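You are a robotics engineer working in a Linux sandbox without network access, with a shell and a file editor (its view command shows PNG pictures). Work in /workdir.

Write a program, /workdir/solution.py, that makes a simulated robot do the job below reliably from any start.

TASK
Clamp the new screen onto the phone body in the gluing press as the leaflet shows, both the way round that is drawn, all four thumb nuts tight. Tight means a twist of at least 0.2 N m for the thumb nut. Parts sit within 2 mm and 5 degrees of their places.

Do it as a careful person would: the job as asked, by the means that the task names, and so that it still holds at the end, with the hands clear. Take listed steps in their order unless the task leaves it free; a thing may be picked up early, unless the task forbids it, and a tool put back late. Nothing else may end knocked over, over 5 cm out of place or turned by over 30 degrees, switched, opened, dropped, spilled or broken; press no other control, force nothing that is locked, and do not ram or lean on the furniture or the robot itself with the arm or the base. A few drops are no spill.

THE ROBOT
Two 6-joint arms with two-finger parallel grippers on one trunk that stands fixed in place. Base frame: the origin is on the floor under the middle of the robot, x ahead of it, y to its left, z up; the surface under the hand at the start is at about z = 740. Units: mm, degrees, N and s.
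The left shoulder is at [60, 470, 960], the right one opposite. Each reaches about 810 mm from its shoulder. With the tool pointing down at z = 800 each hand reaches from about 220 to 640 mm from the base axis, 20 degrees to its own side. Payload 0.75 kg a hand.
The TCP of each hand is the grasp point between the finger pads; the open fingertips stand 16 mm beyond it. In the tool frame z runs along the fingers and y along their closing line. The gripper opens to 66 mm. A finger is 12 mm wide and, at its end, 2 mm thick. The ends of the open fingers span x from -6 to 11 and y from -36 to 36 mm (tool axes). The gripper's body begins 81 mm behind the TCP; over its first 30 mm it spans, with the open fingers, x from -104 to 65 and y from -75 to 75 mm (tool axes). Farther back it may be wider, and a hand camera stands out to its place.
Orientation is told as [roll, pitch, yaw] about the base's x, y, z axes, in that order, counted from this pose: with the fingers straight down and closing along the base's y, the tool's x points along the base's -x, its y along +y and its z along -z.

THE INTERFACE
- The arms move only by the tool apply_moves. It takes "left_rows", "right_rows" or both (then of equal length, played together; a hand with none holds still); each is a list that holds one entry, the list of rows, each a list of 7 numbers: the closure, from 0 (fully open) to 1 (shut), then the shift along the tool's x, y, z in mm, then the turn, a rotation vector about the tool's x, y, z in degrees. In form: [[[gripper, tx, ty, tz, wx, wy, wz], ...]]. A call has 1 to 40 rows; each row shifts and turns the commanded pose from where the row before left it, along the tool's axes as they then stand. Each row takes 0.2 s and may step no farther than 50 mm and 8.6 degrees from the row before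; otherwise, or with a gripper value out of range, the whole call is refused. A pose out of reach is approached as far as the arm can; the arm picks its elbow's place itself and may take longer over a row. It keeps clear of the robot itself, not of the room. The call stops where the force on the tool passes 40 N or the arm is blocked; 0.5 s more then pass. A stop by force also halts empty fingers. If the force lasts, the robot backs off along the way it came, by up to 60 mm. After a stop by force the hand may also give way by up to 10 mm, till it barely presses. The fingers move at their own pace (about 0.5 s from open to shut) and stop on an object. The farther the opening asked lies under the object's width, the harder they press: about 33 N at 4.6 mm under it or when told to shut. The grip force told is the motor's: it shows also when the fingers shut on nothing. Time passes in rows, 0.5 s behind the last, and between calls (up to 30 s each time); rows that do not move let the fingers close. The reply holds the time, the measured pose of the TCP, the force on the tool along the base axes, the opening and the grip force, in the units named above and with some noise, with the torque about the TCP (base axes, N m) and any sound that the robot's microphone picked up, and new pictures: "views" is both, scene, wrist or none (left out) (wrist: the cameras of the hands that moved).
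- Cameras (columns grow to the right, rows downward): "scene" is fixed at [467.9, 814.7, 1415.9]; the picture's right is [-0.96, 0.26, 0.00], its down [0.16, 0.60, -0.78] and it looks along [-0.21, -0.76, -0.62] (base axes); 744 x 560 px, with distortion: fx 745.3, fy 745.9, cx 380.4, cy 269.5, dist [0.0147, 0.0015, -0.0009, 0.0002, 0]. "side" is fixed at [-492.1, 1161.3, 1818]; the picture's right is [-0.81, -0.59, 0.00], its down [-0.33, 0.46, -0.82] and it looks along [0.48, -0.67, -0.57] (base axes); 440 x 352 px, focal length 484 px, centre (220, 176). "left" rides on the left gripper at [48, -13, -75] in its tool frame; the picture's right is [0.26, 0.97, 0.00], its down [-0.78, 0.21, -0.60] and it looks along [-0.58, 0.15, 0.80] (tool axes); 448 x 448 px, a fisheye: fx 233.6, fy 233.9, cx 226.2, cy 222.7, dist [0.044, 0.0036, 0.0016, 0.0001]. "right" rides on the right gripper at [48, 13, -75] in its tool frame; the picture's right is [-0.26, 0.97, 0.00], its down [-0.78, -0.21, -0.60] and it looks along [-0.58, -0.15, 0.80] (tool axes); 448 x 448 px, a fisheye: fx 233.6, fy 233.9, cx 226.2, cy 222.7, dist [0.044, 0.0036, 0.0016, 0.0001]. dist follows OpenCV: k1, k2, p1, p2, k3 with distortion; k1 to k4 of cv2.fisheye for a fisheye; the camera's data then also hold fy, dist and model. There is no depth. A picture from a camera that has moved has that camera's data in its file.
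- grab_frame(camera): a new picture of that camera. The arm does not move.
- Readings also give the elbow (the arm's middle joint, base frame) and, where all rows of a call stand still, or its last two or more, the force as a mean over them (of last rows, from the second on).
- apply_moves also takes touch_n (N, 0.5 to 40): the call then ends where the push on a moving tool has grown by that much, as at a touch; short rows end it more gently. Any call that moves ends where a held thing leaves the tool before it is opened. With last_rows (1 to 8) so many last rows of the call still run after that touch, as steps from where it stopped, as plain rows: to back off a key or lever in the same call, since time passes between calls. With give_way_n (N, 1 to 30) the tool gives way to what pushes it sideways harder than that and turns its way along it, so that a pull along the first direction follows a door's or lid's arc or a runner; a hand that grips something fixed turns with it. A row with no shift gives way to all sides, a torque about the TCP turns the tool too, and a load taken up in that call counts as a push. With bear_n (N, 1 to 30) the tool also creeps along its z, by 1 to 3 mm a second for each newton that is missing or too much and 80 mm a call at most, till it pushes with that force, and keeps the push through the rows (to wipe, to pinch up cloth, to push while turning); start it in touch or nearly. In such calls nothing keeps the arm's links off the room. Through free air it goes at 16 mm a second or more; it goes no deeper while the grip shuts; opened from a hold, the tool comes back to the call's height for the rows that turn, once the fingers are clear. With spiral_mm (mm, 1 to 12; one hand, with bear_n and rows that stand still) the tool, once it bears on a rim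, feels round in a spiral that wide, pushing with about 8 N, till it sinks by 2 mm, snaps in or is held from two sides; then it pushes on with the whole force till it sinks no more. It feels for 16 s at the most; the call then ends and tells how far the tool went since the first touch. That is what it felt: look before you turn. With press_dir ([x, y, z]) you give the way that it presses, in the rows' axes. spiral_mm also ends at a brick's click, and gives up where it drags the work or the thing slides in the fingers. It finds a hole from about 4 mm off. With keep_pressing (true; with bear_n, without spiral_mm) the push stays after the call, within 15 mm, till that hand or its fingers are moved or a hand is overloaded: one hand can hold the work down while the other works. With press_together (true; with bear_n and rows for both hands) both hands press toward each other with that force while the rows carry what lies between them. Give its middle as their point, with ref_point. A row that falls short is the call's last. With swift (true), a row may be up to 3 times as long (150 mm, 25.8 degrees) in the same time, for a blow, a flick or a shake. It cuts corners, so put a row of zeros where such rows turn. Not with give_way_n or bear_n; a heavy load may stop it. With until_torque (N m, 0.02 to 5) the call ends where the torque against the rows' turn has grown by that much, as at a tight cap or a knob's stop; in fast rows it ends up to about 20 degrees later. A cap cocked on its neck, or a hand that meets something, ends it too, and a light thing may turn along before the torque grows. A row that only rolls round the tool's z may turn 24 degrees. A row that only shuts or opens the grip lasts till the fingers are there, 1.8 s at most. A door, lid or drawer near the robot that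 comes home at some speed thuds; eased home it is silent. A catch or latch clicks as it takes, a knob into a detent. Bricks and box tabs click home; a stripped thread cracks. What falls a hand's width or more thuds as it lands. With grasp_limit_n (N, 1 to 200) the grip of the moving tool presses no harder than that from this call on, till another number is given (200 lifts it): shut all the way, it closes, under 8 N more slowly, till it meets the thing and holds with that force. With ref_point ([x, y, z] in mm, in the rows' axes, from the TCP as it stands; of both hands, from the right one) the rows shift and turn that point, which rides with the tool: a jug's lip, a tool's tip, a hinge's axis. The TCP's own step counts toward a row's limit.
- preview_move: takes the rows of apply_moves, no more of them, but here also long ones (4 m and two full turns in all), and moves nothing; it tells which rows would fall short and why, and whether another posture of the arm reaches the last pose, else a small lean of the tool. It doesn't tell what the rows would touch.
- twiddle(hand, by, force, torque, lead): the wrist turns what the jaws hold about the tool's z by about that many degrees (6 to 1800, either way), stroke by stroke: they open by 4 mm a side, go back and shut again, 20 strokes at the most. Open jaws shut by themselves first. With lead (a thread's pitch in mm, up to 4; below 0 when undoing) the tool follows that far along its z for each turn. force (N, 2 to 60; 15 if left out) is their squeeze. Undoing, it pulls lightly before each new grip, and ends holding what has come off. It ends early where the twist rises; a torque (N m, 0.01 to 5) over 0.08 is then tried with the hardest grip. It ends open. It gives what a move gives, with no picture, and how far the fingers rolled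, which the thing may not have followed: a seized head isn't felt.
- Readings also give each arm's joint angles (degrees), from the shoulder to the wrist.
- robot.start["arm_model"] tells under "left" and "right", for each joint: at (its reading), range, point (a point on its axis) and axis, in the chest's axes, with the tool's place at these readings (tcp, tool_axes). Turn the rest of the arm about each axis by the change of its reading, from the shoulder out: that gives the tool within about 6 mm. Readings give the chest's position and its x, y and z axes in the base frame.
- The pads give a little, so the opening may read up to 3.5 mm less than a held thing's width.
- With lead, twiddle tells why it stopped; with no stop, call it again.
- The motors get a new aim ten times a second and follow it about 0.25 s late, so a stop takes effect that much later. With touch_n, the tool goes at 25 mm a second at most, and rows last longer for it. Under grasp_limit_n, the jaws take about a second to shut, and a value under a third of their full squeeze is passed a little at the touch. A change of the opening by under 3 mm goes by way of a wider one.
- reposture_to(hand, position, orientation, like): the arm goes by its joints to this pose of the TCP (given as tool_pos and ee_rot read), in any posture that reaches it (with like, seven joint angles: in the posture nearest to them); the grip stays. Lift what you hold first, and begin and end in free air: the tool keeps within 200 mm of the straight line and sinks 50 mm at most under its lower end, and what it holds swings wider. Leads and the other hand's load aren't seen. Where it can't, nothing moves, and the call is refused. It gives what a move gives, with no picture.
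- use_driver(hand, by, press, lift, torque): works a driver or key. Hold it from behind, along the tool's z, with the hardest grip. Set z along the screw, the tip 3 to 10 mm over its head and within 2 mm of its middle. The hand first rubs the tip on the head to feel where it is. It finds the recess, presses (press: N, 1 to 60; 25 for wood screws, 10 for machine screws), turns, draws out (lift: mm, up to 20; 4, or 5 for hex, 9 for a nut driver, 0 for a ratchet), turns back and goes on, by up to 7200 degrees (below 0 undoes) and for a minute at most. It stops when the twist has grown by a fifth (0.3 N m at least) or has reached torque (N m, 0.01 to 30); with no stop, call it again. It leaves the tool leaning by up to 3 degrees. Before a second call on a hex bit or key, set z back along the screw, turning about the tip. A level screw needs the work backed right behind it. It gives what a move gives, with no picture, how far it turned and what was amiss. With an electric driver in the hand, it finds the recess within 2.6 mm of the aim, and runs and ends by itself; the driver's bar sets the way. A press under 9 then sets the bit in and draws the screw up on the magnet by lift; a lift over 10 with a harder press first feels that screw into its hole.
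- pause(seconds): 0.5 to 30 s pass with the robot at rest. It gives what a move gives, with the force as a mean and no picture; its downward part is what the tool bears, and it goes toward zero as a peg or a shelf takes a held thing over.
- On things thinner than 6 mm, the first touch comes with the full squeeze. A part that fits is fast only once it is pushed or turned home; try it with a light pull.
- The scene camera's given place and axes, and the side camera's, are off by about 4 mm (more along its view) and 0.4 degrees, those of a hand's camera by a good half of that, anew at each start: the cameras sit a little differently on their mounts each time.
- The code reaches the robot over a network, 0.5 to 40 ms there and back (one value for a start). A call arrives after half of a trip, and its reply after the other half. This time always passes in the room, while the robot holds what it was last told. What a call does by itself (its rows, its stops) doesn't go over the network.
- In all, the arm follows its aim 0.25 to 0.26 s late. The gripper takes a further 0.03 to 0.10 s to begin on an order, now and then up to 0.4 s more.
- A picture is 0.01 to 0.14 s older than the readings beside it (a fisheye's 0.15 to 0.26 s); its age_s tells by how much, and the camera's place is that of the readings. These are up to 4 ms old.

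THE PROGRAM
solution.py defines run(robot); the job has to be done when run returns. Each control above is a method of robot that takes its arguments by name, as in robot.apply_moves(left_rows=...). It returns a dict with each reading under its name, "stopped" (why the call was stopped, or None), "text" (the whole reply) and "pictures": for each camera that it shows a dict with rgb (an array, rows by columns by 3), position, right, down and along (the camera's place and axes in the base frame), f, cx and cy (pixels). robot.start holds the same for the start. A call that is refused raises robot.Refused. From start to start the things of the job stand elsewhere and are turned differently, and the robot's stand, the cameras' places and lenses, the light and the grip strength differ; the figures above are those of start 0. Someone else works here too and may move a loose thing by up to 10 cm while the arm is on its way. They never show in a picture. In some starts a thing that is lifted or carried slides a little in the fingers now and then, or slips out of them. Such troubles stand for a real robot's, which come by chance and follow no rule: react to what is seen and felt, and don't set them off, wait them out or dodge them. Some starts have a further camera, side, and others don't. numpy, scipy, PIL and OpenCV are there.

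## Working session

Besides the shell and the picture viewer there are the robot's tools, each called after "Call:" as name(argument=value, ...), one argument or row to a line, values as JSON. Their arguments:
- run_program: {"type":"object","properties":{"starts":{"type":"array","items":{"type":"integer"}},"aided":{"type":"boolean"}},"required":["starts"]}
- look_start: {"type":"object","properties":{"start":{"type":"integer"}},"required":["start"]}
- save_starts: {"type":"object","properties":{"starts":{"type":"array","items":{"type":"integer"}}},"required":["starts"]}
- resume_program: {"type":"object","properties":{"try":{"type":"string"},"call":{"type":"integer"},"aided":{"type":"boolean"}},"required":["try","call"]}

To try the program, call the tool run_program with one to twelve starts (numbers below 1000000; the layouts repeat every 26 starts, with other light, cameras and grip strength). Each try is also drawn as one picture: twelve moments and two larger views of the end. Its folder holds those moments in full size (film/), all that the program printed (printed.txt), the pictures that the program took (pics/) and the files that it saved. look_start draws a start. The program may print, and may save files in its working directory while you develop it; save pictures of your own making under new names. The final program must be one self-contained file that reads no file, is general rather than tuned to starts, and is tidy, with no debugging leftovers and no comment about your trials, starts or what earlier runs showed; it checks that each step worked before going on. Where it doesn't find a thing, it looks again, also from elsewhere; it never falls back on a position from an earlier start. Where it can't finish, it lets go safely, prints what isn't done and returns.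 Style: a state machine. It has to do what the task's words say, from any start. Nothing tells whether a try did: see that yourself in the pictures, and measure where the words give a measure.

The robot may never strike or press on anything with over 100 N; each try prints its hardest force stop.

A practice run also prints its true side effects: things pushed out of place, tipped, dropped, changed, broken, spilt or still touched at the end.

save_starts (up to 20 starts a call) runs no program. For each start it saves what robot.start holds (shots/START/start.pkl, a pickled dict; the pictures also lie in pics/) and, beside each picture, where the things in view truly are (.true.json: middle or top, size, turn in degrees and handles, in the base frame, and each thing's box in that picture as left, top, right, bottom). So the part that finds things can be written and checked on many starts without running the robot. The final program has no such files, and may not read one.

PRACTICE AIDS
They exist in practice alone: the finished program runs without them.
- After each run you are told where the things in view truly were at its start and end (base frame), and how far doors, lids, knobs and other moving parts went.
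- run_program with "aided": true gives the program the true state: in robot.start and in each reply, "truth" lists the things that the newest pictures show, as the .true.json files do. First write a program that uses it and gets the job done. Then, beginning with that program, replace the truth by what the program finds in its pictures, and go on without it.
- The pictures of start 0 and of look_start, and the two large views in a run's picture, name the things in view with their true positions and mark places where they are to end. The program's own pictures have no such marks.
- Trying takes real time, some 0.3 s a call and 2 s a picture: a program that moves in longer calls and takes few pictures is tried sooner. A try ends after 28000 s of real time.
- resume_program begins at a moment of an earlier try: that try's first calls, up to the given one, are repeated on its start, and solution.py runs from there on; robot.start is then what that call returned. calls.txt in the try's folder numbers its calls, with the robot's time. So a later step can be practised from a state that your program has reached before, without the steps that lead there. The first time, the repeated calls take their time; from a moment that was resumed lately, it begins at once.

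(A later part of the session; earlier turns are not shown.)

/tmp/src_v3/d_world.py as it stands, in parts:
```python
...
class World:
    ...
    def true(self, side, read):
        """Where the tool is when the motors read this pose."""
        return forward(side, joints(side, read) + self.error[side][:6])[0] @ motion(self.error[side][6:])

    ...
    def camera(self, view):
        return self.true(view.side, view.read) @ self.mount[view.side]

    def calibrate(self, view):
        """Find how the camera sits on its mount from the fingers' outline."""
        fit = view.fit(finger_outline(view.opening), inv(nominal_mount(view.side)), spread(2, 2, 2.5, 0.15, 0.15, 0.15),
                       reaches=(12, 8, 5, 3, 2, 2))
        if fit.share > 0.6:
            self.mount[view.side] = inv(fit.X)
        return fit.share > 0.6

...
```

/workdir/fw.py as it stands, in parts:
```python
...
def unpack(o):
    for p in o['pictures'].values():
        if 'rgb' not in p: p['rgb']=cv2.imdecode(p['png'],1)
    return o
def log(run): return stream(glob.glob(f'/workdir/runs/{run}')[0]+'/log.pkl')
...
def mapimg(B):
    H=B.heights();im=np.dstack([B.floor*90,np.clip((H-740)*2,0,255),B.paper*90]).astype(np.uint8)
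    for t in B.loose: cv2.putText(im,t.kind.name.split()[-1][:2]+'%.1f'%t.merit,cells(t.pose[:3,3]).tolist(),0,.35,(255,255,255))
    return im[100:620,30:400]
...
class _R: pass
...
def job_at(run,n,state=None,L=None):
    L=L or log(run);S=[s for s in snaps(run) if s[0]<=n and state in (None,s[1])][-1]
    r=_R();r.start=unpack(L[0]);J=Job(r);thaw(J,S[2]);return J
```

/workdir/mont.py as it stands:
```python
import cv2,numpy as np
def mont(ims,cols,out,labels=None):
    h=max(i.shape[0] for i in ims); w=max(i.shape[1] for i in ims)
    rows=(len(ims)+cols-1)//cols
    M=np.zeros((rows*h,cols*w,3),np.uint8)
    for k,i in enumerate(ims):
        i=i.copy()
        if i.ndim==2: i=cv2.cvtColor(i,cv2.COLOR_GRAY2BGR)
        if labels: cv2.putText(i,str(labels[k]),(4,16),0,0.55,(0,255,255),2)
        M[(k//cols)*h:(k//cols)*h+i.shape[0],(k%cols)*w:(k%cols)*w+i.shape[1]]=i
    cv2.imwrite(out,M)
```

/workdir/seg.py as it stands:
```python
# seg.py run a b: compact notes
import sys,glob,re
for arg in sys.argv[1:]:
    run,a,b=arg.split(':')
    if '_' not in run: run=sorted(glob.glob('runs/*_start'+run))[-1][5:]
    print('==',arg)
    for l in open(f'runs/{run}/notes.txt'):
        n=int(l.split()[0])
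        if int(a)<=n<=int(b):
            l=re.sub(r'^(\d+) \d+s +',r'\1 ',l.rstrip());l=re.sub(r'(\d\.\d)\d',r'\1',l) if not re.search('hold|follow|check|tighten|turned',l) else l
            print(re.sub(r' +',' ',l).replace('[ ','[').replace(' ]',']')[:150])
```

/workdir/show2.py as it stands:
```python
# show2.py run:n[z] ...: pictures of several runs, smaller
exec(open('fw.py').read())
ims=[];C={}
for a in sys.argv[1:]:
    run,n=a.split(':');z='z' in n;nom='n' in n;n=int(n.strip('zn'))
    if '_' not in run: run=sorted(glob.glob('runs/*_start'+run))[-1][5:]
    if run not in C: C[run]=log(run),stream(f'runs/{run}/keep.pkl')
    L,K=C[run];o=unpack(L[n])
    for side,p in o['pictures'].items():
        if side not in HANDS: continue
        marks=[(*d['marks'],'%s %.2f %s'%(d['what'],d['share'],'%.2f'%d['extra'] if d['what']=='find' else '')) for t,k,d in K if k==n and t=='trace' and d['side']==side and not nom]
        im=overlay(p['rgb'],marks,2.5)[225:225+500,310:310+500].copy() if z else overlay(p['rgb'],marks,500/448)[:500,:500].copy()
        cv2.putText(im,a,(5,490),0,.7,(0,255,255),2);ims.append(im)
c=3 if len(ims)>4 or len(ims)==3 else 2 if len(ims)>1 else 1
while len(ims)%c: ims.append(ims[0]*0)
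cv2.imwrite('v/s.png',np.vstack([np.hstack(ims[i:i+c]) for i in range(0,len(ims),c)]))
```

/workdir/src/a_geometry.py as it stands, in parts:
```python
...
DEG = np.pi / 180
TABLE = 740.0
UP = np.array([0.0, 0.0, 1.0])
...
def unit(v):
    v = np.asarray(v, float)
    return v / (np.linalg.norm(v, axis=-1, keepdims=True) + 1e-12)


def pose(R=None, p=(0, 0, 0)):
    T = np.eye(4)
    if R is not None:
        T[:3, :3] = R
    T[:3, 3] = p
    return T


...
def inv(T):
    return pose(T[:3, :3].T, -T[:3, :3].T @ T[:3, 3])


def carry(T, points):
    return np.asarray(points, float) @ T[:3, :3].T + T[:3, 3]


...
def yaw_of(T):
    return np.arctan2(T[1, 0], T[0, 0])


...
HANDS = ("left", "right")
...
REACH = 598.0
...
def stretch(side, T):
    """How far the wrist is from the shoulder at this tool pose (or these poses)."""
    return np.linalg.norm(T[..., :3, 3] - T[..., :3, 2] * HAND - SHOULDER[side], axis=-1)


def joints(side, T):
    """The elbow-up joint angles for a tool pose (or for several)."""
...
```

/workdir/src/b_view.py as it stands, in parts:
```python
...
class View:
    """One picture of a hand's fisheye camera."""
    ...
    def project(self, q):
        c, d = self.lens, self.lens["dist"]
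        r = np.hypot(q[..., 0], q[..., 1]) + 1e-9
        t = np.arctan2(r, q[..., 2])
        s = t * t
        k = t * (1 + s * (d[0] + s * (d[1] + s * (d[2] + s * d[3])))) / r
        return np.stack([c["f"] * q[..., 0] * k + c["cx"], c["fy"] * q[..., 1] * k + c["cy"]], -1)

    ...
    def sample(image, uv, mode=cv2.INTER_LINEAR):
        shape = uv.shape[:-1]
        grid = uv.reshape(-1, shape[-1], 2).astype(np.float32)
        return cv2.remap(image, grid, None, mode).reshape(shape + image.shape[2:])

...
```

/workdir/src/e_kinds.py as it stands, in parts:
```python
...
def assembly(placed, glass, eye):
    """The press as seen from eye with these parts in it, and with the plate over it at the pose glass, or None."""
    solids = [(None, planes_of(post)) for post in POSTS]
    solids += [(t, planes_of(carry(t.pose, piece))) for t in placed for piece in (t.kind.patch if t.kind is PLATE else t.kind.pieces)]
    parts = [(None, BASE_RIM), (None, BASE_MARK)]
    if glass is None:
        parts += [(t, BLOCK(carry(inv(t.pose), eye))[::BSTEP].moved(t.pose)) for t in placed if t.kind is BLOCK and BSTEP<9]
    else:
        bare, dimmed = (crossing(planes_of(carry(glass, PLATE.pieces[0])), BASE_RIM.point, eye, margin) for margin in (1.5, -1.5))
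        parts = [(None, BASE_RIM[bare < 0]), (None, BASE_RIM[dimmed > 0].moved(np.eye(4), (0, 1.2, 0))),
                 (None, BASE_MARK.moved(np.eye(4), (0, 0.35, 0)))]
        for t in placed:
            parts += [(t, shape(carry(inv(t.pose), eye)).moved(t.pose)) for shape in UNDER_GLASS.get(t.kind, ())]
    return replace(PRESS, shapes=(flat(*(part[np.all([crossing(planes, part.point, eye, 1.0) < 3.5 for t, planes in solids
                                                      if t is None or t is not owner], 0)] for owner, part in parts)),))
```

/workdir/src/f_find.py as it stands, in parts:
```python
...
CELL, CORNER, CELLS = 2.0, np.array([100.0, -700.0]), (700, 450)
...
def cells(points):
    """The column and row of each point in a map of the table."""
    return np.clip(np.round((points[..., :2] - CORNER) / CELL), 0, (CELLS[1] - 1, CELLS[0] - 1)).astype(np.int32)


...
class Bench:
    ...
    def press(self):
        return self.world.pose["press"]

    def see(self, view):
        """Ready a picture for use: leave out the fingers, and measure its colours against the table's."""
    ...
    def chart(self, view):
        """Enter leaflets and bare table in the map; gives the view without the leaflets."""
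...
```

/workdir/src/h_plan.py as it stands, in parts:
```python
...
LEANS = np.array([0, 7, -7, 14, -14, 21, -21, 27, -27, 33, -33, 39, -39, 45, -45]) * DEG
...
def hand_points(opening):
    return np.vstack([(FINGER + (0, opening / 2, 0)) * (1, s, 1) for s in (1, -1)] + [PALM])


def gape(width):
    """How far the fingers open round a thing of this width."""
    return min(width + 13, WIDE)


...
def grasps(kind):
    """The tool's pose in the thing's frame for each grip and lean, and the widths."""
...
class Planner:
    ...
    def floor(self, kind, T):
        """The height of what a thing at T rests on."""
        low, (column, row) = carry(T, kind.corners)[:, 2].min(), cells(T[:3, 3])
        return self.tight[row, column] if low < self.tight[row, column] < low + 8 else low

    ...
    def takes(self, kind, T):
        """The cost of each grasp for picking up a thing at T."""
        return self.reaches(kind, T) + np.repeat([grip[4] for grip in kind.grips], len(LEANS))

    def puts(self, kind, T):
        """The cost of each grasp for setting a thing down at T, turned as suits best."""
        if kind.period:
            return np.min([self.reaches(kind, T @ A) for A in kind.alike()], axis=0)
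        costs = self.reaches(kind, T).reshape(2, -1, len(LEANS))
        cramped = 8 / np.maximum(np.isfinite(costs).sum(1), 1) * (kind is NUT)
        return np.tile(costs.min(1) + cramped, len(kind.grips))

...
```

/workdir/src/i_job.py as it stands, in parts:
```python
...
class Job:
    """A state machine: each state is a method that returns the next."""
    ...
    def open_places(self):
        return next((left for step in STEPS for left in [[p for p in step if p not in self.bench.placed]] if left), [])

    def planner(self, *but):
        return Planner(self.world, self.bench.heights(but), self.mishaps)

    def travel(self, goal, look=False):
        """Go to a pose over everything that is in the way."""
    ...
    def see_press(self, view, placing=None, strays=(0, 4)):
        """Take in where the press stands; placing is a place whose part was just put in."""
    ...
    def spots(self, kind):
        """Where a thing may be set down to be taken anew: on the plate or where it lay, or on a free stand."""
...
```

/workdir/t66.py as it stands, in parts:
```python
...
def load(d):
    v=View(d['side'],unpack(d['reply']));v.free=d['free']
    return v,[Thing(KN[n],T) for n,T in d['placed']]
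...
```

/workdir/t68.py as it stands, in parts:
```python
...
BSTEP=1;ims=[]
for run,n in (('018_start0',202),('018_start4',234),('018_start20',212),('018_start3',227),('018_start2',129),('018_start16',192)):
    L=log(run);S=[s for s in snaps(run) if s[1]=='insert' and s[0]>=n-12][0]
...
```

```bash
cd /workdir; python seg.py 1:0:12 1:76:110 | grep -v 'aim\|lower' | cut -c1-600; echo; grep -h loose runs/018_start1/notes.txt | cut -c1-500; grep -h loose runs/018_start7/notes.txt | cut -c1-900; ls runs/018_start1; cat shots/1/pics/000_scene.true.json | head -c 1500
```

```text
== 1:0:12
0 STATE begin
2 STATE survey
5 follow press 0.97 223 [-6.17 -2.95 -0.86 0.27 -0.09 0.03]
6 follow press 0.99 87 [0. 0.62 0.22 0.12 0.04 -0.16]
7 follow press 0.98 225 [0.23 1.47 1.14 0.26 -0.14 -0.04]
9 follow press 0.98 250 [-8.7 5.29 -0.85 -0.35 -0.02 3.41]
10 follow press 1.00 70 [-0.08 -3.63 -2.11 -0.3 -0.19 0.26]
11 follow press 1.00 92 [-0.01 1.23 0.07 0.11 -0.04 -0.04]
11 loose [('block', [476.0, -303.0, 742.0], 1.7), ('block', [395.0, -254.0, 742.0], 1.7), ('block', [549.0, -288.0, 742.0], 1.7), ('block', [643.0, -2
11 STATE choose
11 plan corner block [549.2 -288.1 742.] right cost 0.4 lean 0 width 13 place [63.4 -29.4]
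11 STATE approach
12 found off by [-5.5 0.2 -2.9] lean 0
12 plan corner block [543.7 -287.8 739.0] right cost 0.4 lean 0 width 13 place [63.4 -29.4]
12 STATE grasp
== 1:76:110
76 seated [0.3 -0.8 -1.7 0.0 -0.2 0.2]
79 STATE check
79 follow press 0.97 101 [-0.2 0.62 1.39 0.3 -0.03 0.05]
79 check corner block 0.97 138 [0.45 0.29 -0.07 0.07 0.12 0.1]
79 STATE choose
79 plan corner block [643.1 -273.3 742.] left cost 1000.0 lean 0 width 29 place [-63.4 29.4]
79 STATE survey
81 follow press 0.98 245 [1.29 -0.54 0.54 0.09 -0.18 0.19]
82 follow press 0.96 189 [-0.19 -1.35 -1.16 -0.21 0.11 -0.08]
83 follow press 0.98 88 [-0.44 0.24 -0.38 0.01 0.1 0.04]
84 follow press 0.98 210 [0.03 0.64 0.7 0.16 0.01 -0.06]
86 follow press 0.97 230 [0.02 0.47 0.22 -0.03 0.04 -0.08]
87 follow press 1.00 76 [0.07 -2.44 -1.62 -0.26 -0.13 0.18]
88 follow press 0.99 82 [-0.16 0.2 0.18 0.09 0.03 0.06]
88 loose [('block', [642.0, -274.0, 742.0], 1.6), ('e pad', [351.0, 287.0, 751.0], 1.7), ('e pad', [505.0, 287.0, 753.0], 1.7), (' body', [506.0, 197.
88 STATE choose
88 plan corner block [642.0 -274.2 742.] left cost 1000.0 lean 0 width 29 place [-63.4 29.4]
88 STATE survey
90 follow press 0.98 262 [-0.01 0.08 0.09 0.22 0.06 0.08]
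91 follow press 0.99 182 [-1.11 -1.79 -1.92 -0.47 0.14 0.09]
92 follow press 0.97 91 [0.25 -0.8 -0.01 -0.03 -0.02 -0.12]
93 follow press 0.98 170 [0.51 2.33 1.17 0.4 -0.13 0.01]
95 follow press 0.99 267 [0.03 0.48 0.12 0.03 0.04 -0.17]
96 follow press 0.96 126 [0.34 -2.06 -1.05 -0.22 -0.11 0.21]
97 follow press 1.00 100 [-0.6 1.6 0.78 0.21 0.13 -0.11]
97 loose [('block', [642.0, -275.0, 742.0], 1.6), ('e pad', [505.0, 293.0, 749.0], 1.6), ('e pad', [351.0, 291.0, 749.0], 1.6), (' body', [506.0, 197.
97 STATE choose
97 plan corner block [642.0 -275.1 742.] left cost 1000.0 lean 0 width 29 place [-63.4 29.4]
97 STATE survey
99 follow press 0.99 180 [0.01 0.16 0.4 0.07 -0.1 0.31]
100 follow press 0.94 241 [-0.11 -1.88 -1.9 -0.32 0.13 -0.05]
101 follow press 0.94 127 [-0.03 0.5 0.57 0.19 0.06 -0.11]
102 follow press 0.99 226 [-0.23 0.93 0.5 0.15 -0. -0.02]
104 follow press 0.96 197 [-0.14 0.25 0.46 0.06 0.07 -0.]
105 follow press 0.00 0 [0. 0. 0. 0. 0. 0.]
106 follow press 1.00 63 [-0.31 -0.84 0.22 0.04 0.02 0.16]
106 loose [('block', [642.0, -273.0, 742.0], 1.6), ('e pad', [352.0, 289.0, 750.0], 1.7), ('e pad', [507.0, 289.0, 751.0], 1.7), (' body', [507.0, 197
106 STATE choose
106 plan corner block [642.0 -273.1 742.] left cost 1000.0 lean 0 width 29 place [-63.4 29.4]
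106 STATE survey
106 STATE finish

11 66s loose [('block', [476.0, -303.0, 742.0], 1.7), ('block', [395.0, -254.0, 742.0], 1.7), ('block', [549.0, -288.0, 742.0], 1.7), ('block', [643.0, -273.0, 742.0], 1.6), ('e pad', [347.0, 283.0, 751.0], 1.7), ('e pad', [500.0, 281.0, 754.0], 1.7), (' body', [499.0, 193.0, 749.0], 1.4), ('creen', [346.0, 191.0, 753.0], 1.7), ('plate', [320.0, -4.0, 739.0], 1.7), ('asher', [329.0, -211.0, 751.0], 1.6), ('asher', [463.0, -209.0, 752.0], 1.5), ('asher', [396.0, -210.0, 751.0], 1.5), ('asher', [5
88 256s loose [('block', [642.0, -274.0, 742.0], 1.6), ('e pad', [351.0, 287.0, 751.0], 1.7), ('e pad', [505.0, 287.0, 753.0], 1.7), (' body', [506.0, 197.0, 753.0], 1.4), ('creen', [351.0, 196.0, 753.0], 1.7), ('plate', [326.0, 2.0, 742.0], 1.6), ('asher', [462.0, -209.0, 752.0], 1.6), ('asher', [328.0, -211.0, 751.0], 1.6), ('asher', [395.0, -210.0, 751.0], 1.6), ('asher', [529.0, -209.0, 751.0], 1.5), ('b nut', [304.0, -304.0, 741.0], 1.7), ('b nut', [377.0, -302.0, 741.0], 1.7), ('b nut', [5
97 334s loose [('block', [642.0, -275.0, 742.0], 1.6), ('e pad', [505.0, 293.0, 749.0], 1.6), ('e pad', [351.0, 291.0, 749.0], 1.6), (' body', [506.0, 197.0, 753.0], 1.4), ('creen', [351.0, 196.0, 753.0], 1.7), ('plate', [326.0, 2.0, 739.0], 1.7), ('asher', [329.0, -210.0, 751.0], 1.6), ('asher', [462.0, -210.0, 752.0], 1.6), ('asher', [395.0, -210.0, 751.0], 1.6), ('asher', [528.0, -209.0, 752.0], 1.5), ('b nut', [378.0, -302.0, 741.0], 1.7), ('b nut', [522.0, -143.0, 741.0], 1.7), ('b nut', [3
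106 432s loose [('block', [642.0, -273.0, 742.0], 1.6), ('e pad', [352.0, 289.0, 750.0], 1.7), ('e pad', [507.0, 289.0, 751.0], 1.7), (' body', [507.0, 197.0, 752.0], 1.3), ('creen', [351.0, 196.0, 753.0], 1.7), ('plate', [326.0, 2.0, 741.0], 1.7), ('asher', [329.0, -210.0, 752.0], 1.5), ('asher', [395.0, -210.0, 752.0], 1.5), ('asher', [530.0, -211.0, 749.0], 1.4), ('asher', [463.0, -211.0, 750.0], 1.3), ('b nut', [377.0, -301.0, 741.0], 1.7), ('b nut', [304.0, -303.0, 741.0], 1.7), ('b nut', [
11 67s loose [('block', [475.0, -214.0, 742.0], 1.7), ('block', [333.0, -53.0, 742.0], 1.6), ('block', [657.0, -221.0, 742.0], 1.6), ('block', [575.0, -147.0, 742.0], 1.4), ('e pad', [349.0, 378.0, 750.0], 1.6), ('e pad', [515.0, 389.0, 761.0], 1.5), (' body', [494.0, 285.0, 753.0], 1.3), ('creen', [339.0, 283.0, 754.0], 1.7), ('plate', [349.0, 97.0, 739.0], 1.6), ('asher', [461.0, -113.0, 751.0], 1.6), ('asher', [327.0, -113.0, 751.0], 1.5), ('asher', [393.0, -114.0, 751.0], 1.5), ('asher', [527.0, -114.0, 751.0], 1.5), ('b nut', [403.0, -74.0, 742.0], 1.7), ('b nut', [408.0, -210.0, 741.0], 1.7), ('b nut', [311.0, -203.0, 741.0], 1.6), ('b nut', [568.0, -55.0, 741.0], 1.5)]
787 1303s loose [('b nut', [574.0, -55.0, 741.0], 1.6)]
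796 1360s loose [('b nut', [572.0, -54.0, 741.0], 1.6)]
805 1425s loose [('b nut', [571.0, -53.0, 741.0], 1.5)]
calls.txt
film
film.png
keep.pkl
log.pkl
notes.txt
pics
printed.txt
snap.pkl
solution.py
{"time_s": 0.0, "things": [{"name": "press base", "centre": [492.0, 5.0, 767.0], "size": [220.0, 110.0, 55.0], "yaw": -92.0, "tilt": 0, "foot_top_z": [740.0, 795.0], "box": [376, 227, 495, 334]}, {"name": "corner block", "centre": [473.0, -303.0, 748.0], "size": [29.0, 29.0, 17.0], "yaw": -109.0, "tilt": 0, "foot_top_z": [740.0, 757.0], "box": [509, 429, 535, 458]}, {"name": "nylon washer", "centre": [331.0, -212.0, 755.0], "size": [20.0, 20.0, 4.0], "yaw": -90.0, "tilt": 0, "foot_top_z": [753.0, 757.0], "box": [381, 412, 396, 428]}, {"name": "corner block", "centre": [546.0, -289.0, 748.0], "size": [29.0, 29.0, 17.0], "yaw": -149.0, "tilt": 0, "foot_top_z": [740.0, 757.0], "box": [549, 404, 581, 431]}, {"name": "nylon washer", "centre": [397.0, -212.0, 755.0], "size": [20.0, 20.0, 4.0], "yaw": -90.0, "tilt": 0, "foot_top_z": [753.0, 757.0], "box": [428, 395, 443, 409]}, {"name": "corner block", "centre": [394.0, -253.0, 753.0], "size": [29.0, 29.0, 17.0], "yaw": -108.0, "tilt": 0, "foot_top_z": [745.0, 762.0], "box": [436, 416, 461, 444]}, {"name": "nylon washer", "centre": [463.0, -212.0, 755.0], "size": [20.0, 20.0, 4.0], "yaw": -90.0, "tilt": 0, "foot_top_z": [753.0, 757.0], "box": [472, 377, 488, 392]}, {"name": "corner block", "centre": [640.0, -278.0, 748.0], "size": [29.0, 29.0, 17.0], "yaw": 129.0, "tilt": 0, "foot_top_z": [740.0, 757.0], "box": [605, 366, 633, 398]}, {"name": "nylon washer", "centre": [529.0, -212.0, 755.0], "size": [20.0, 20.0, 4.0], "yaw": -90.0, 
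```

```bash
cd /workdir; sed -i 's/\[::BSTEP\].moved(t.pose)) for t in placed if t.kind is BLOCK and BSTEP<9\]/[::2].moved(t.pose)) for t in placed if t.kind is BLOCK]/' src/e_kinds.py; cat > t69.py <<'E'
exec(open('fw.py').read())
ims=[]
for run,n in (('018_start1',79),('018_start7',787),('018_start0',816)):
    J=job_at(run,n,'choose');B=J.bench
    places=J.open_places();kind=places[0].kind
    print(run,[p.pose[:2,3] for p in places],B.press[:3,3],yaw_of(B.press)/DEG)
    for t in B.loose:
        if t.kind is kind:
            tk=J.planner(t).takes(kind,t.pose)
            print(' thing',t.pose[:3,3],yaw_of(t.pose)/DEG,'takes',[(HANDS[a],kind.grips[k//15][2:4],int(round(LEANS[k%15]/DEG)),round(tk[a,k],1)) for a,k in zip(*np.nonzero(np.isfinite(tk)))][:14])
    for p in places:
        pt=J.planner().puts(kind,B.press@p.pose);print(' puts',pt.min(1),[sorted({int(round(LEANS[k%15]/DEG)) for k in np.flatnonzero(np.isfinite(pt[a]))}) for a in (0,1)])
    for T in J.spots(kind)[::6]:
        print(' spot',T[:3,3],J.planner().puts(kind,T).min(1),J.planner().takes(kind,T).min(1))
    ims.append(mapimg(B))
cv2.imwrite('v/s.png',np.hstack(ims))
E
python t69.py
```

```text
018_start1 [array([-63.4,  29.4])] [488.55   8.05 740.01] -91.49691548381576
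 thing [ 643.16 -273.31  742.  ] 129.8269040435377 takes []
 puts [0.4 inf] [[-45, -39, -33, -27, -21, -14, -7, 7, 14, 21, 27, 33, 39], []]
 spot [326.56 -75.27 747.76] [0.14 0.04] [0.14 0.04]
 spot [326.56 -75.27 747.76] [0.14 0.04] [0.14 0.04]
 spot [313.23  68.11 747.18] [0.01 0.03] [0.01 0.03]
 spot [313.23  68.11 747.18] [0.01 0.15] [0.01 0.15]
018_start7 [array([92. , 34.3])] [501.03 122.33 739.97] -85.50421398146189
 thing [573.81 -55.47 741.  ] 2.074376548967351 takes []
 puts [2.71 4.72] [[-45, -39, -33, -27, -21, 21, 27, 33, 39, 45], [-45, -39, -33, 33, 39, 45]]
 spot [349.56  23.92 740.24] [0.36 0.36] [0. 0.]
018_start0 [array([92. , 34.3])] [465.56  67.99 739.95] -84.80199247385175
 thing [ 681.45 -229.48  743.47] -0.01144446471232316 takes []
 puts [3.18 2.09] [[-45, -39, -33, -27, -21, 21, 27, 33, 39, 45], [-45, -39, -33, -27, -21, -14, 14, 21, 27, 33, 39, 45]]
 spot [306.49   3.43 739.68] [0.36 0.37] [0. 0.]
```

View /workdir/v/s.png

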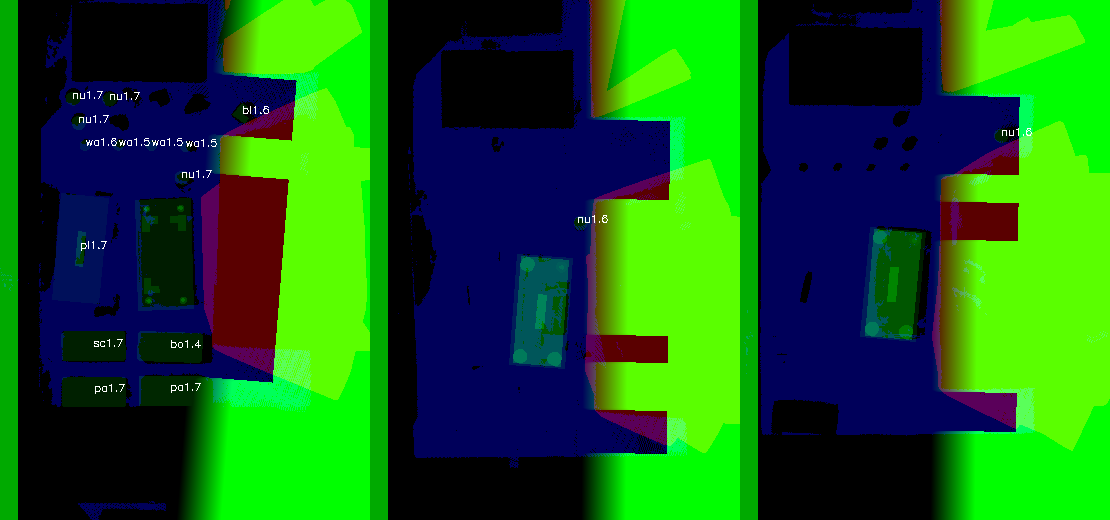

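```bash
cd /workdir; python - <<'E'
import cv2,numpy as np
ims=[cv2.imread(f'shots/{s}/pics/000_scene.png') for s in (1,7,0,3)]
cv2.imwrite('v/s.png',np.vstack([np.hstack(ims[:2]),np.hstack(ims[2:])]))
E
python - <<'E'
import json,glob
for s in (1,7,0):
    seen={}
    for f in glob.glob(f'/workdir/shots/{s}/pics/*.true.json'):
        for t in json.load(open(f))['things']: seen[(t['name'],tuple(t['centre']))]=t
    print(s,[(t['name'],t['centre'],t['size'],t['yaw'],t['tilt'],t['foot_top_z']) for t in seen.values() if t['name'] not in('corner block','nylon washer','silicone pad','phone body','new screen','pressure plate','thumb nut')])
E
sed -n 1,205p src/a_geometry.py | grep -n 'REACH\|def ' 
```

```text
1 [('press base', [492.0, 5.0, 767.0], [220.0, 110.0, 55.0], -92.0, 0, [740.0, 795.0])]
7 [('press base', [508.0, 125.0, 767.0], [220.0, 110.0, 55.0], -84.0, 0, [740.0, 795.0])]
0 [('press base', [470.0, 66.0, 767.0], [220.0, 110.0, 55.0], -87.0, 0, [740.0, 795.0])]
31:def rx(a):
36:def ry(a):
41:def rz(a):
46:def unit(v):
51:def pose(R=None, p=(0, 0, 0)):
59:def shifted(T, d):
64:def inv(T):
68:def carry(T, points):
72:def turn(v):
76:def turn_vector(R):
80:def turn_onto(a, b):
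86:def motion(x):
90:def motion_of(T):
94:def adjoint(T):
102:def yaw_of(T):
106:def lean_of(T):
111:def wrap(a, period=2 * np.pi):
115:def spread(*sigmas):
120:def apart(a, b):
132:REACH = 598.0
136:def forward(side, q):
153:def stretch(side, T):
158:def joints(side, T):
174:def within_reach(side, T, reach=REACH):
181:def swung(T, d):
187:def hand_at(x, y, z, lean=0.0):
192:def nominal_mount(side):
198:def read_pose(side, reply):
```

View /workdir/v/s.png

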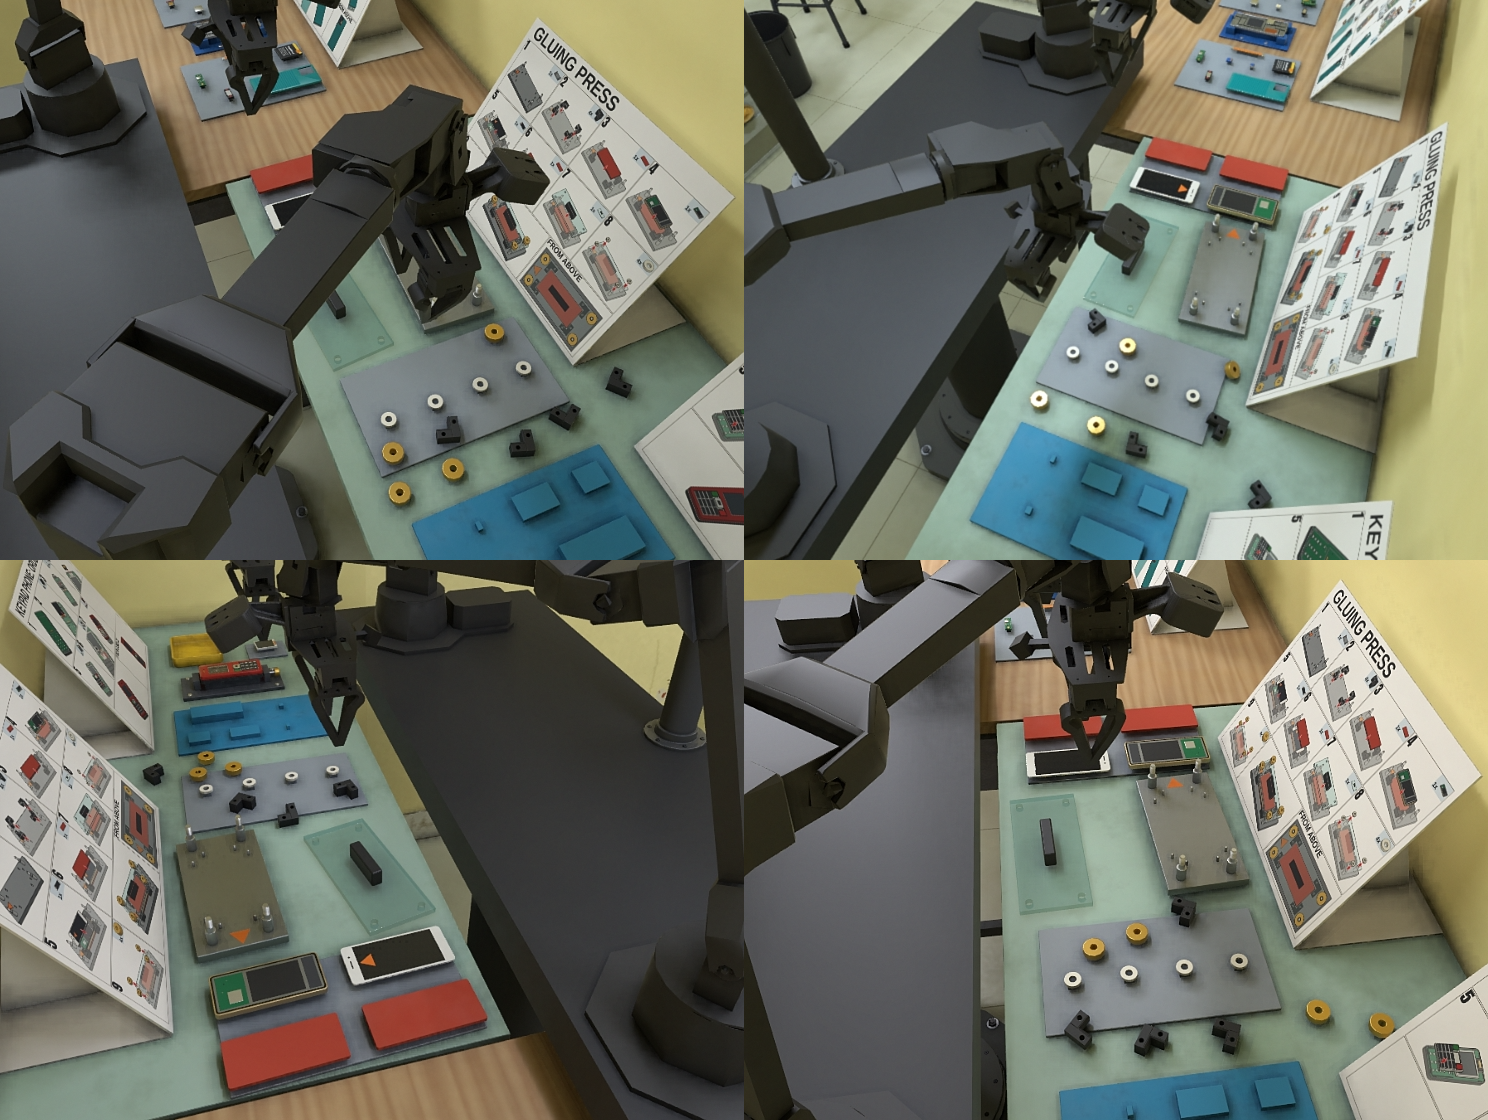

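```bash
cd /workdir; sed -n 120,205p src/a_geometry.py; cat > t70.py <<'E'
exec(open('fw.py').read())
for run,n in (('018_start1',79),('018_start7',787),('018_start0',816)):
    J=job_at(run,n,'choose');B=J.bench
    places=J.open_places();kind=places[0].kind
    for t in B.loose:
        if t.kind is kind:
            P=J.planner(t);poses,widths=grasps(kind);poses=t.pose@poses;side='right'
            q=joints(side,poses)-J.world.error[side][:6];far=stretch(side,poses)
            fl=P.floor(kind,t.pose)
            rows=[]
            for k in range(len(poses)):
                pts=hand_points(gape(widths[k]));h=np.where(P.tight>fl+1,P.tight,0)
                p=carry(poses[k],pts);s=cells(p);c=p[:,2]-h[s[:,1],s[:,0]]
                ok=(far[k]<REACH)&(abs(q[k,3])<100*DEG)&(abs(q[k,5])<165*DEG)&(abs(q[k,4]-70*DEG)<48*DEG)
                if far[k]<REACH+10: rows.append((c.min(),ok,kind.grips[k//15][2:4],round(LEANS[k%15]/DEG),round(far[k]),(q[k]/DEG).round(),pts[c.argmin()].round(),p[c.argmin()].round()))
            print(run,t.pose[:3,3],fl)
            for r in sorted(rows,key=lambda r:-r[0])[:7]: print('  %.1f'%r[0],*r[1:])
E
python t70.py
```

```text
def apart(a, b):
    """The horizontal distance between two poses."""
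    return np.hypot(*(a[:2, 3] - b[:2, 3]))


# ---------------------------------------------------------------- the robot's build

HANDS = ("left", "right")
SHOULDER = {"left": np.array([60.0, 470.0, 960.0]), "right": np.array([60.0, -470.0, 960.0])}
UPPER_ARM, FOREARM, HAND = np.array([59.55, 0.0, 300.0]), 300.0, 199.75
DOWN = np.diag([-1.0, 1.0, -1.0])
WIDE = 66.0
REACH = 598.0
TIP = np.array([2.5, 0.0, 16.4])


def forward(side, q):
    """The tool's pose at these joint angles, and its Jacobian in the tool's frame."""
    R1 = rz(q[0])
    R2 = R1 @ ry(q[1])
    R3 = R2 @ ry(q[2])
    R4 = R3 @ rz(q[3])
    R5 = R4 @ ry(q[4])
    R6 = R5 @ rz(q[5])
    shoulder = SHOULDER[side]
    elbow = shoulder + R2 @ UPPER_ARM
    wrist = elbow + R3[:, 2] * FOREARM
    tcp = wrist + R6[:, 2] * HAND
    axes = np.array([UP, R1[:, 1], R1[:, 1], R3[:, 2], R4[:, 1], R5[:, 2]])
    levers = tcp - np.array([shoulder, shoulder, elbow, wrist, wrist, wrist])
    return pose(R6, tcp), np.vstack([(np.cross(axes, levers) @ R6).T, (axes @ R6).T])


def stretch(side, T):
    """How far the wrist is from the shoulder at this tool pose (or these poses)."""
    return np.linalg.norm(T[..., :3, 3] - T[..., :3, 2] * HAND - SHOULDER[side], axis=-1)


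def joints(side, T):
    """The elbow-up joint angles for a tool pose (or for several)."""
    x, y, z = np.moveaxis(T[..., :3, 3] - T[..., :3, 2] * HAND - SHOULDER[side], -1, 0)
    upper, crank = np.linalg.norm(UPPER_ARM), np.arctan2(UPPER_ARM[0], UPPER_ARM[2])
    bend = np.arccos(np.clip((x * x + y * y + z * z - upper ** 2 - FOREARM ** 2) / (2 * upper * FOREARM), -1, 1))
    swing = np.arctan2(y, x)
    shoulder = (np.arctan2(np.hypot(x, y), z) - crank
                - np.arctan2(FOREARM * np.sin(bend), upper + FOREARM * np.cos(bend)))
    pitch = shoulder + bend + crank
    along = np.stack([np.cos(swing) * np.sin(pitch), np.sin(swing) * np.sin(pitch), np.cos(pitch)], -1)
    across = np.stack([-np.sin(swing), np.cos(swing), 0 * swing], -1)
    M = np.stack([np.cross(across, along), across, along], -2) @ T[..., :3, :3]
    return np.stack([swing, shoulder, bend + crank, np.arctan2(M[..., 1, 2], M[..., 0, 2]),
                     np.arccos(np.clip(M[..., 2, 2], -1, 1)), np.arctan2(M[..., 2, 1], -M[..., 2, 0])], -1)


def within_reach(side, T, reach=REACH):
    """The pose, drawn level toward the shoulder as far as the arm needs."""
    w = T[:3, 3] - T[:3, 2] * HAND - SHOULDER[side]
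    over = np.hypot(*w[:2]) - np.sqrt(reach ** 2 - w[2] ** 2)
    return shifted(T, -max(over, 0.0) * unit(w * (1, 1, 0)))


def swung(T, d):
    """The tool pose swung about the wrist, so that the fingers move by d."""
    R = turn(np.cross(T[:3, 2], d) / HAND)
    return pose(R @ T[:3, :3], T[:3, 3] + (R - np.eye(3)) @ T[:3, 2] * HAND)


def hand_at(x, y, z, lean=0.0):
    """A tool pose with the fingers down, tipped forward by lean degrees."""
    return pose(ry(-lean * DEG) @ DOWN, (x, y, z))


def nominal_mount(side):
    """The hand camera's pose in the tool's frame, as built."""
    s = 1 if side == "right" else -1
    return pose(rz((90 + s * 14.83) * DEG) @ rx(-36.6 * DEG), (47.65, s * 12.65, -75.0))


def read_pose(side, reply):
    """The tool's pose by the motors; a picture's axes tell its turn more finely."""
    R = Rotation.from_euler("xyz", reply[side + "_ee_rot"], degrees=True).as_matrix() @ DOWN
    picture = reply["pictures"].get(side)
    if picture is not None:
        axes = np.array([picture["right"], picture["down"], picture["along"]]).T
        R = Rotation.from_matrix(axes @ nominal_mount(side)[:3, :3].T).as_matrix()
    return pose(R, reply[side + "_tool_pos"])
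018_start1 [ 643.16 -273.31  742.  ] 741.951169555935
  -12.4 False (90, 29.1) 39 489 [ 12.  48.  84.  55.  20. 102.] [-25.  45. -48.] [ 622. -351.  782.]
  -16.3 True (90, 29.1) 33 504 [ 13.  49.  79.  34.  26. 123.] [ 22.  75. -78.] [ 662. -357.  838.]
  -16.5 False (270, 13.1) -45 490 [ 13.  50.  83.  75.  19. -96.] [ -4. -75. -78.] [ 650. -357.  821.]
  -16.9 False (90, 13.1) 45 487 [13. 50. 84. 78. 18. 81.] [ 13.  75. -78.] [ 652. -356.  824.]
  -17.2 True (90, 13.1) 27 532 [ 15.  53.  68.  19.  35. 140.] [ -4.  75. -78.] [ 659. -350.  829.]
  -17.2 False (90, 13.1) 39 500 [ 14.  50.  80.  50.  21. 109.] [ 13.  75. -78.] [ 658. -351.  829.]
  -17.5 True (90, 13.1) 33 515 [ 14.  51.  75.  31.  27. 128.] [  4.  75. -78.] [ 658. -350.  829.]
018_start7 [573.81 -55.47 741.  ] 736.0922196462843
018_start0 [ 681.45 -229.48  743.47] 743.4724219658724
  -19.9 True (0, 26.5) -45 532 [ 26.  57.  68. -54.  25.  75.] [-22.  75. -78.] [ 633. -154.  834.]
  -21.3 True (180, 26.5) 45 531 [  27.   57.   69.  -55.   24. -104.] [ 22. -75. -78.] [ 631. -154.  832.]
  -28.1 True (180, 26.5) 39 544 [  26.   58.   63.  -35.   30. -124.] [ 22. -75. -78.] [ 640. -154.  837.]
  -29.7 True (0, 26.5) -39 546 [ 26.  58.  63. -35.  30.  55.] [-22.  75. -78.] [ 642. -154.  838.]
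  -38.8 True (180, 26.5) 33 560 [  25.   60.   56.  -22.   38. -137.] [ 22. -75. -78.] [ 649. -154.  840.]
  -43.1 True (180, 26.5) 27 577 [  24.   63.   47.  -14.   48. -145.] [ 13. -75. -78.] [ 651. -154.  839.]
  -43.8 True (180, 26.5) 21 595 [  23.   69.   33.   -8.   61. -151.] [  4. -75. -78.] [ 652. -154.  838.]
```

```bash
cd /workdir; cat t63.py | head -40; ls runs | sed 's/_start/ /' | awk '{a[$1]=a[$1]" "$2} END{for(k in a) print k":"a[k]}' | sort | tail -12; python show2.py 1:4n 1:5n 1:7n 1:9n 1:10n 1:11n
```

```text
exec(open('fw.py').read())
import json
for run in sys.argv[1:]:
    L=log(run);r=_R();r.start=unpack(L[0]);J=Job(r);W=J.world;B=J.bench
    for h in HANDS: B.calibrated[h]=W.calibrate(View(h,unpack(L[0])))
    t0=time.time()
    for o in L[1:12]:
        for h in HANDS:
            if h in o['pictures']:
                v=View(h,unpack(o));W.travel(h,v.read);v=B.see(v);J.see_press(v,strays=(0,4,12));B.gather(B.chart(v),PARTS)
    print(run,'%.1fs'%(time.time()-t0),{k.name[-5:]:[round(float(t.merit),1) for t in B.loose if t.kind is k] for k in PARTS})
007: 12 14 2 22 24 30 4 9
008: 16 21
009: 21 24 3 8
010: 24
011: 16 21 24 3
012: 21
013: 21
014: 13 16 21 24 3 8
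015: 0
016: 21 24 3
017: 21 3
018: 0 1 12 16 2 20 24 3 4 5 7 9
```

View /workdir/v/s.png

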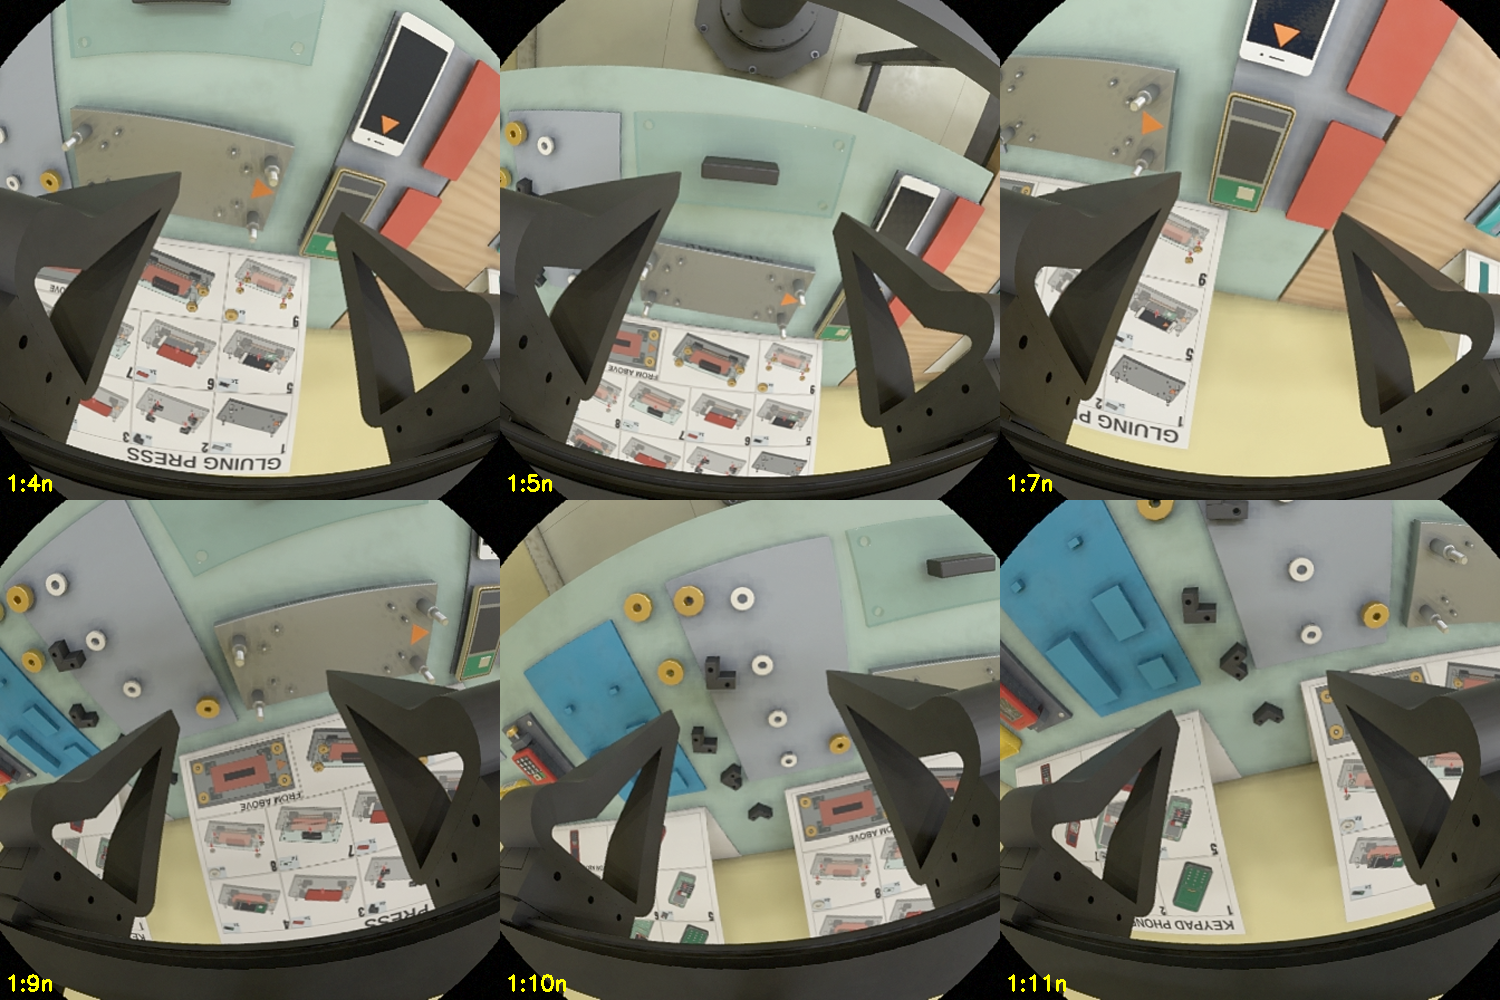

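```bash
cd /workdir; cat > t71.py <<'E'
exec(open('fw.py').read())
from multiprocessing import Pool
def one(run):
    L=log(run);r=_R();r.start=unpack(L[0]);J=Job(r);W=J.world;B=J.bench
    for h in HANDS: B.calibrated[h]=W.calibrate(View(h,unpack(L[0])))
    V=[]
    for o in L[1:13]:
        for h in HANDS:
            if h in o['pictures'] and len(V)<7:
                v=View(h,unpack(o));W.travel(h,v.read);v=B.see(v);J.see_press(v,strays=(0,4,12));B.chart(v);V.append((v,W.camera(v)))
    rows = np.flatnonzero(B.paper.any(1));front = B.paper[rows].argmax(1)
    lines = [(np.percentile(front - k * rows, 15), k) for k in np.arange(-0.2, 0.2, 0.01)]
    start, k = max(lines, key=lambda line: (np.abs(front - line[0] - line[1] * rows - 1) < 3).sum())
    for v,C in V: v.slopes=None
    pickle.dump((V,start,k,B.press,B.paper),open(f'/tmp/sv_{run}.pkl','wb'))
    return run
runs=[r[5:] for r in sorted(glob.glob('runs/018*'))]+['014_start13','014_start21','014_start8']
with Pool(os.cpu_count()) as p: print(p.map(one,runs))
E
nproc; time python t71.py
cat > t72.py <<'E'
exec(open('fw.py').read())
ims=[]
for f in sorted(glob.glob('/tmp/sv_*.pkl')):
    V,start,k,P,paper=pickle.load(open(f,'rb'))
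    o=np.array([CORNER[0]+CELL*(start+k*350),0,TABLE]);u=unit(np.array([k,1,0]));n=np.array([u[1],-u[0],0]);s=n*np.cos(55*DEG)+UP*np.sin(55*DEG)
    l0=np.dot(P[:3,3]-o,u)
    a,b=np.meshgrid(np.arange(-700,400,2.)+l0,np.arange(330,-30,-2.))
    pts=o+a[...,None]*u+b[...,None]*s
    st=[]
    for v,C in V:
        q=carry(inv(C),pts);uv=v.project(q)
        im=View.sample(v.lens['rgb'],uv).astype(float);im[(View.sample(v.free,uv,cv2.INTER_NEAREST)==0)|(q[...,2]<0)]=np.nan;st.append(im)
    im=np.nan_to_num(np.nanmedian(st,0)).astype(np.uint8)[...,::-1].copy()
    im[165]=(0,0,255)
    for x in range(0,550,50): im[160:170,x]=(0,0,255)
    cv2.putText(im,'%s d%.0f k%.2f yaw%.0f'%(f[12:-4],np.dot(o-P[:3,3],n),k,yaw_of(P)/DEG),(2,12),0,.45,(0,255,255));ims.append(im)
cv2.imwrite('v/s.png',np.vstack([np.hstack(ims[i:i+3]) for i in range(0,15,3)]))
E
python t72.py 2>&1 | tail -3
```

```text
2
['018_start0', '018_start1', '018_start12', '018_start16', '018_start2', '018_start20', '018_start24', '018_start3', '018_start4', '018_start5', '018_start7', '018_start9', '014_start13', '014_start21', '014_start8']
/workdir/t72.py:13: RuntimeWarning: All-NaN slice encountered
  im=np.nan_to_num(np.nanmedian(st,0)).astype(np.uint8)[...,::-1].copy()
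real	0m25.879s
user	0m42.704s
sys	0m3.783s
```

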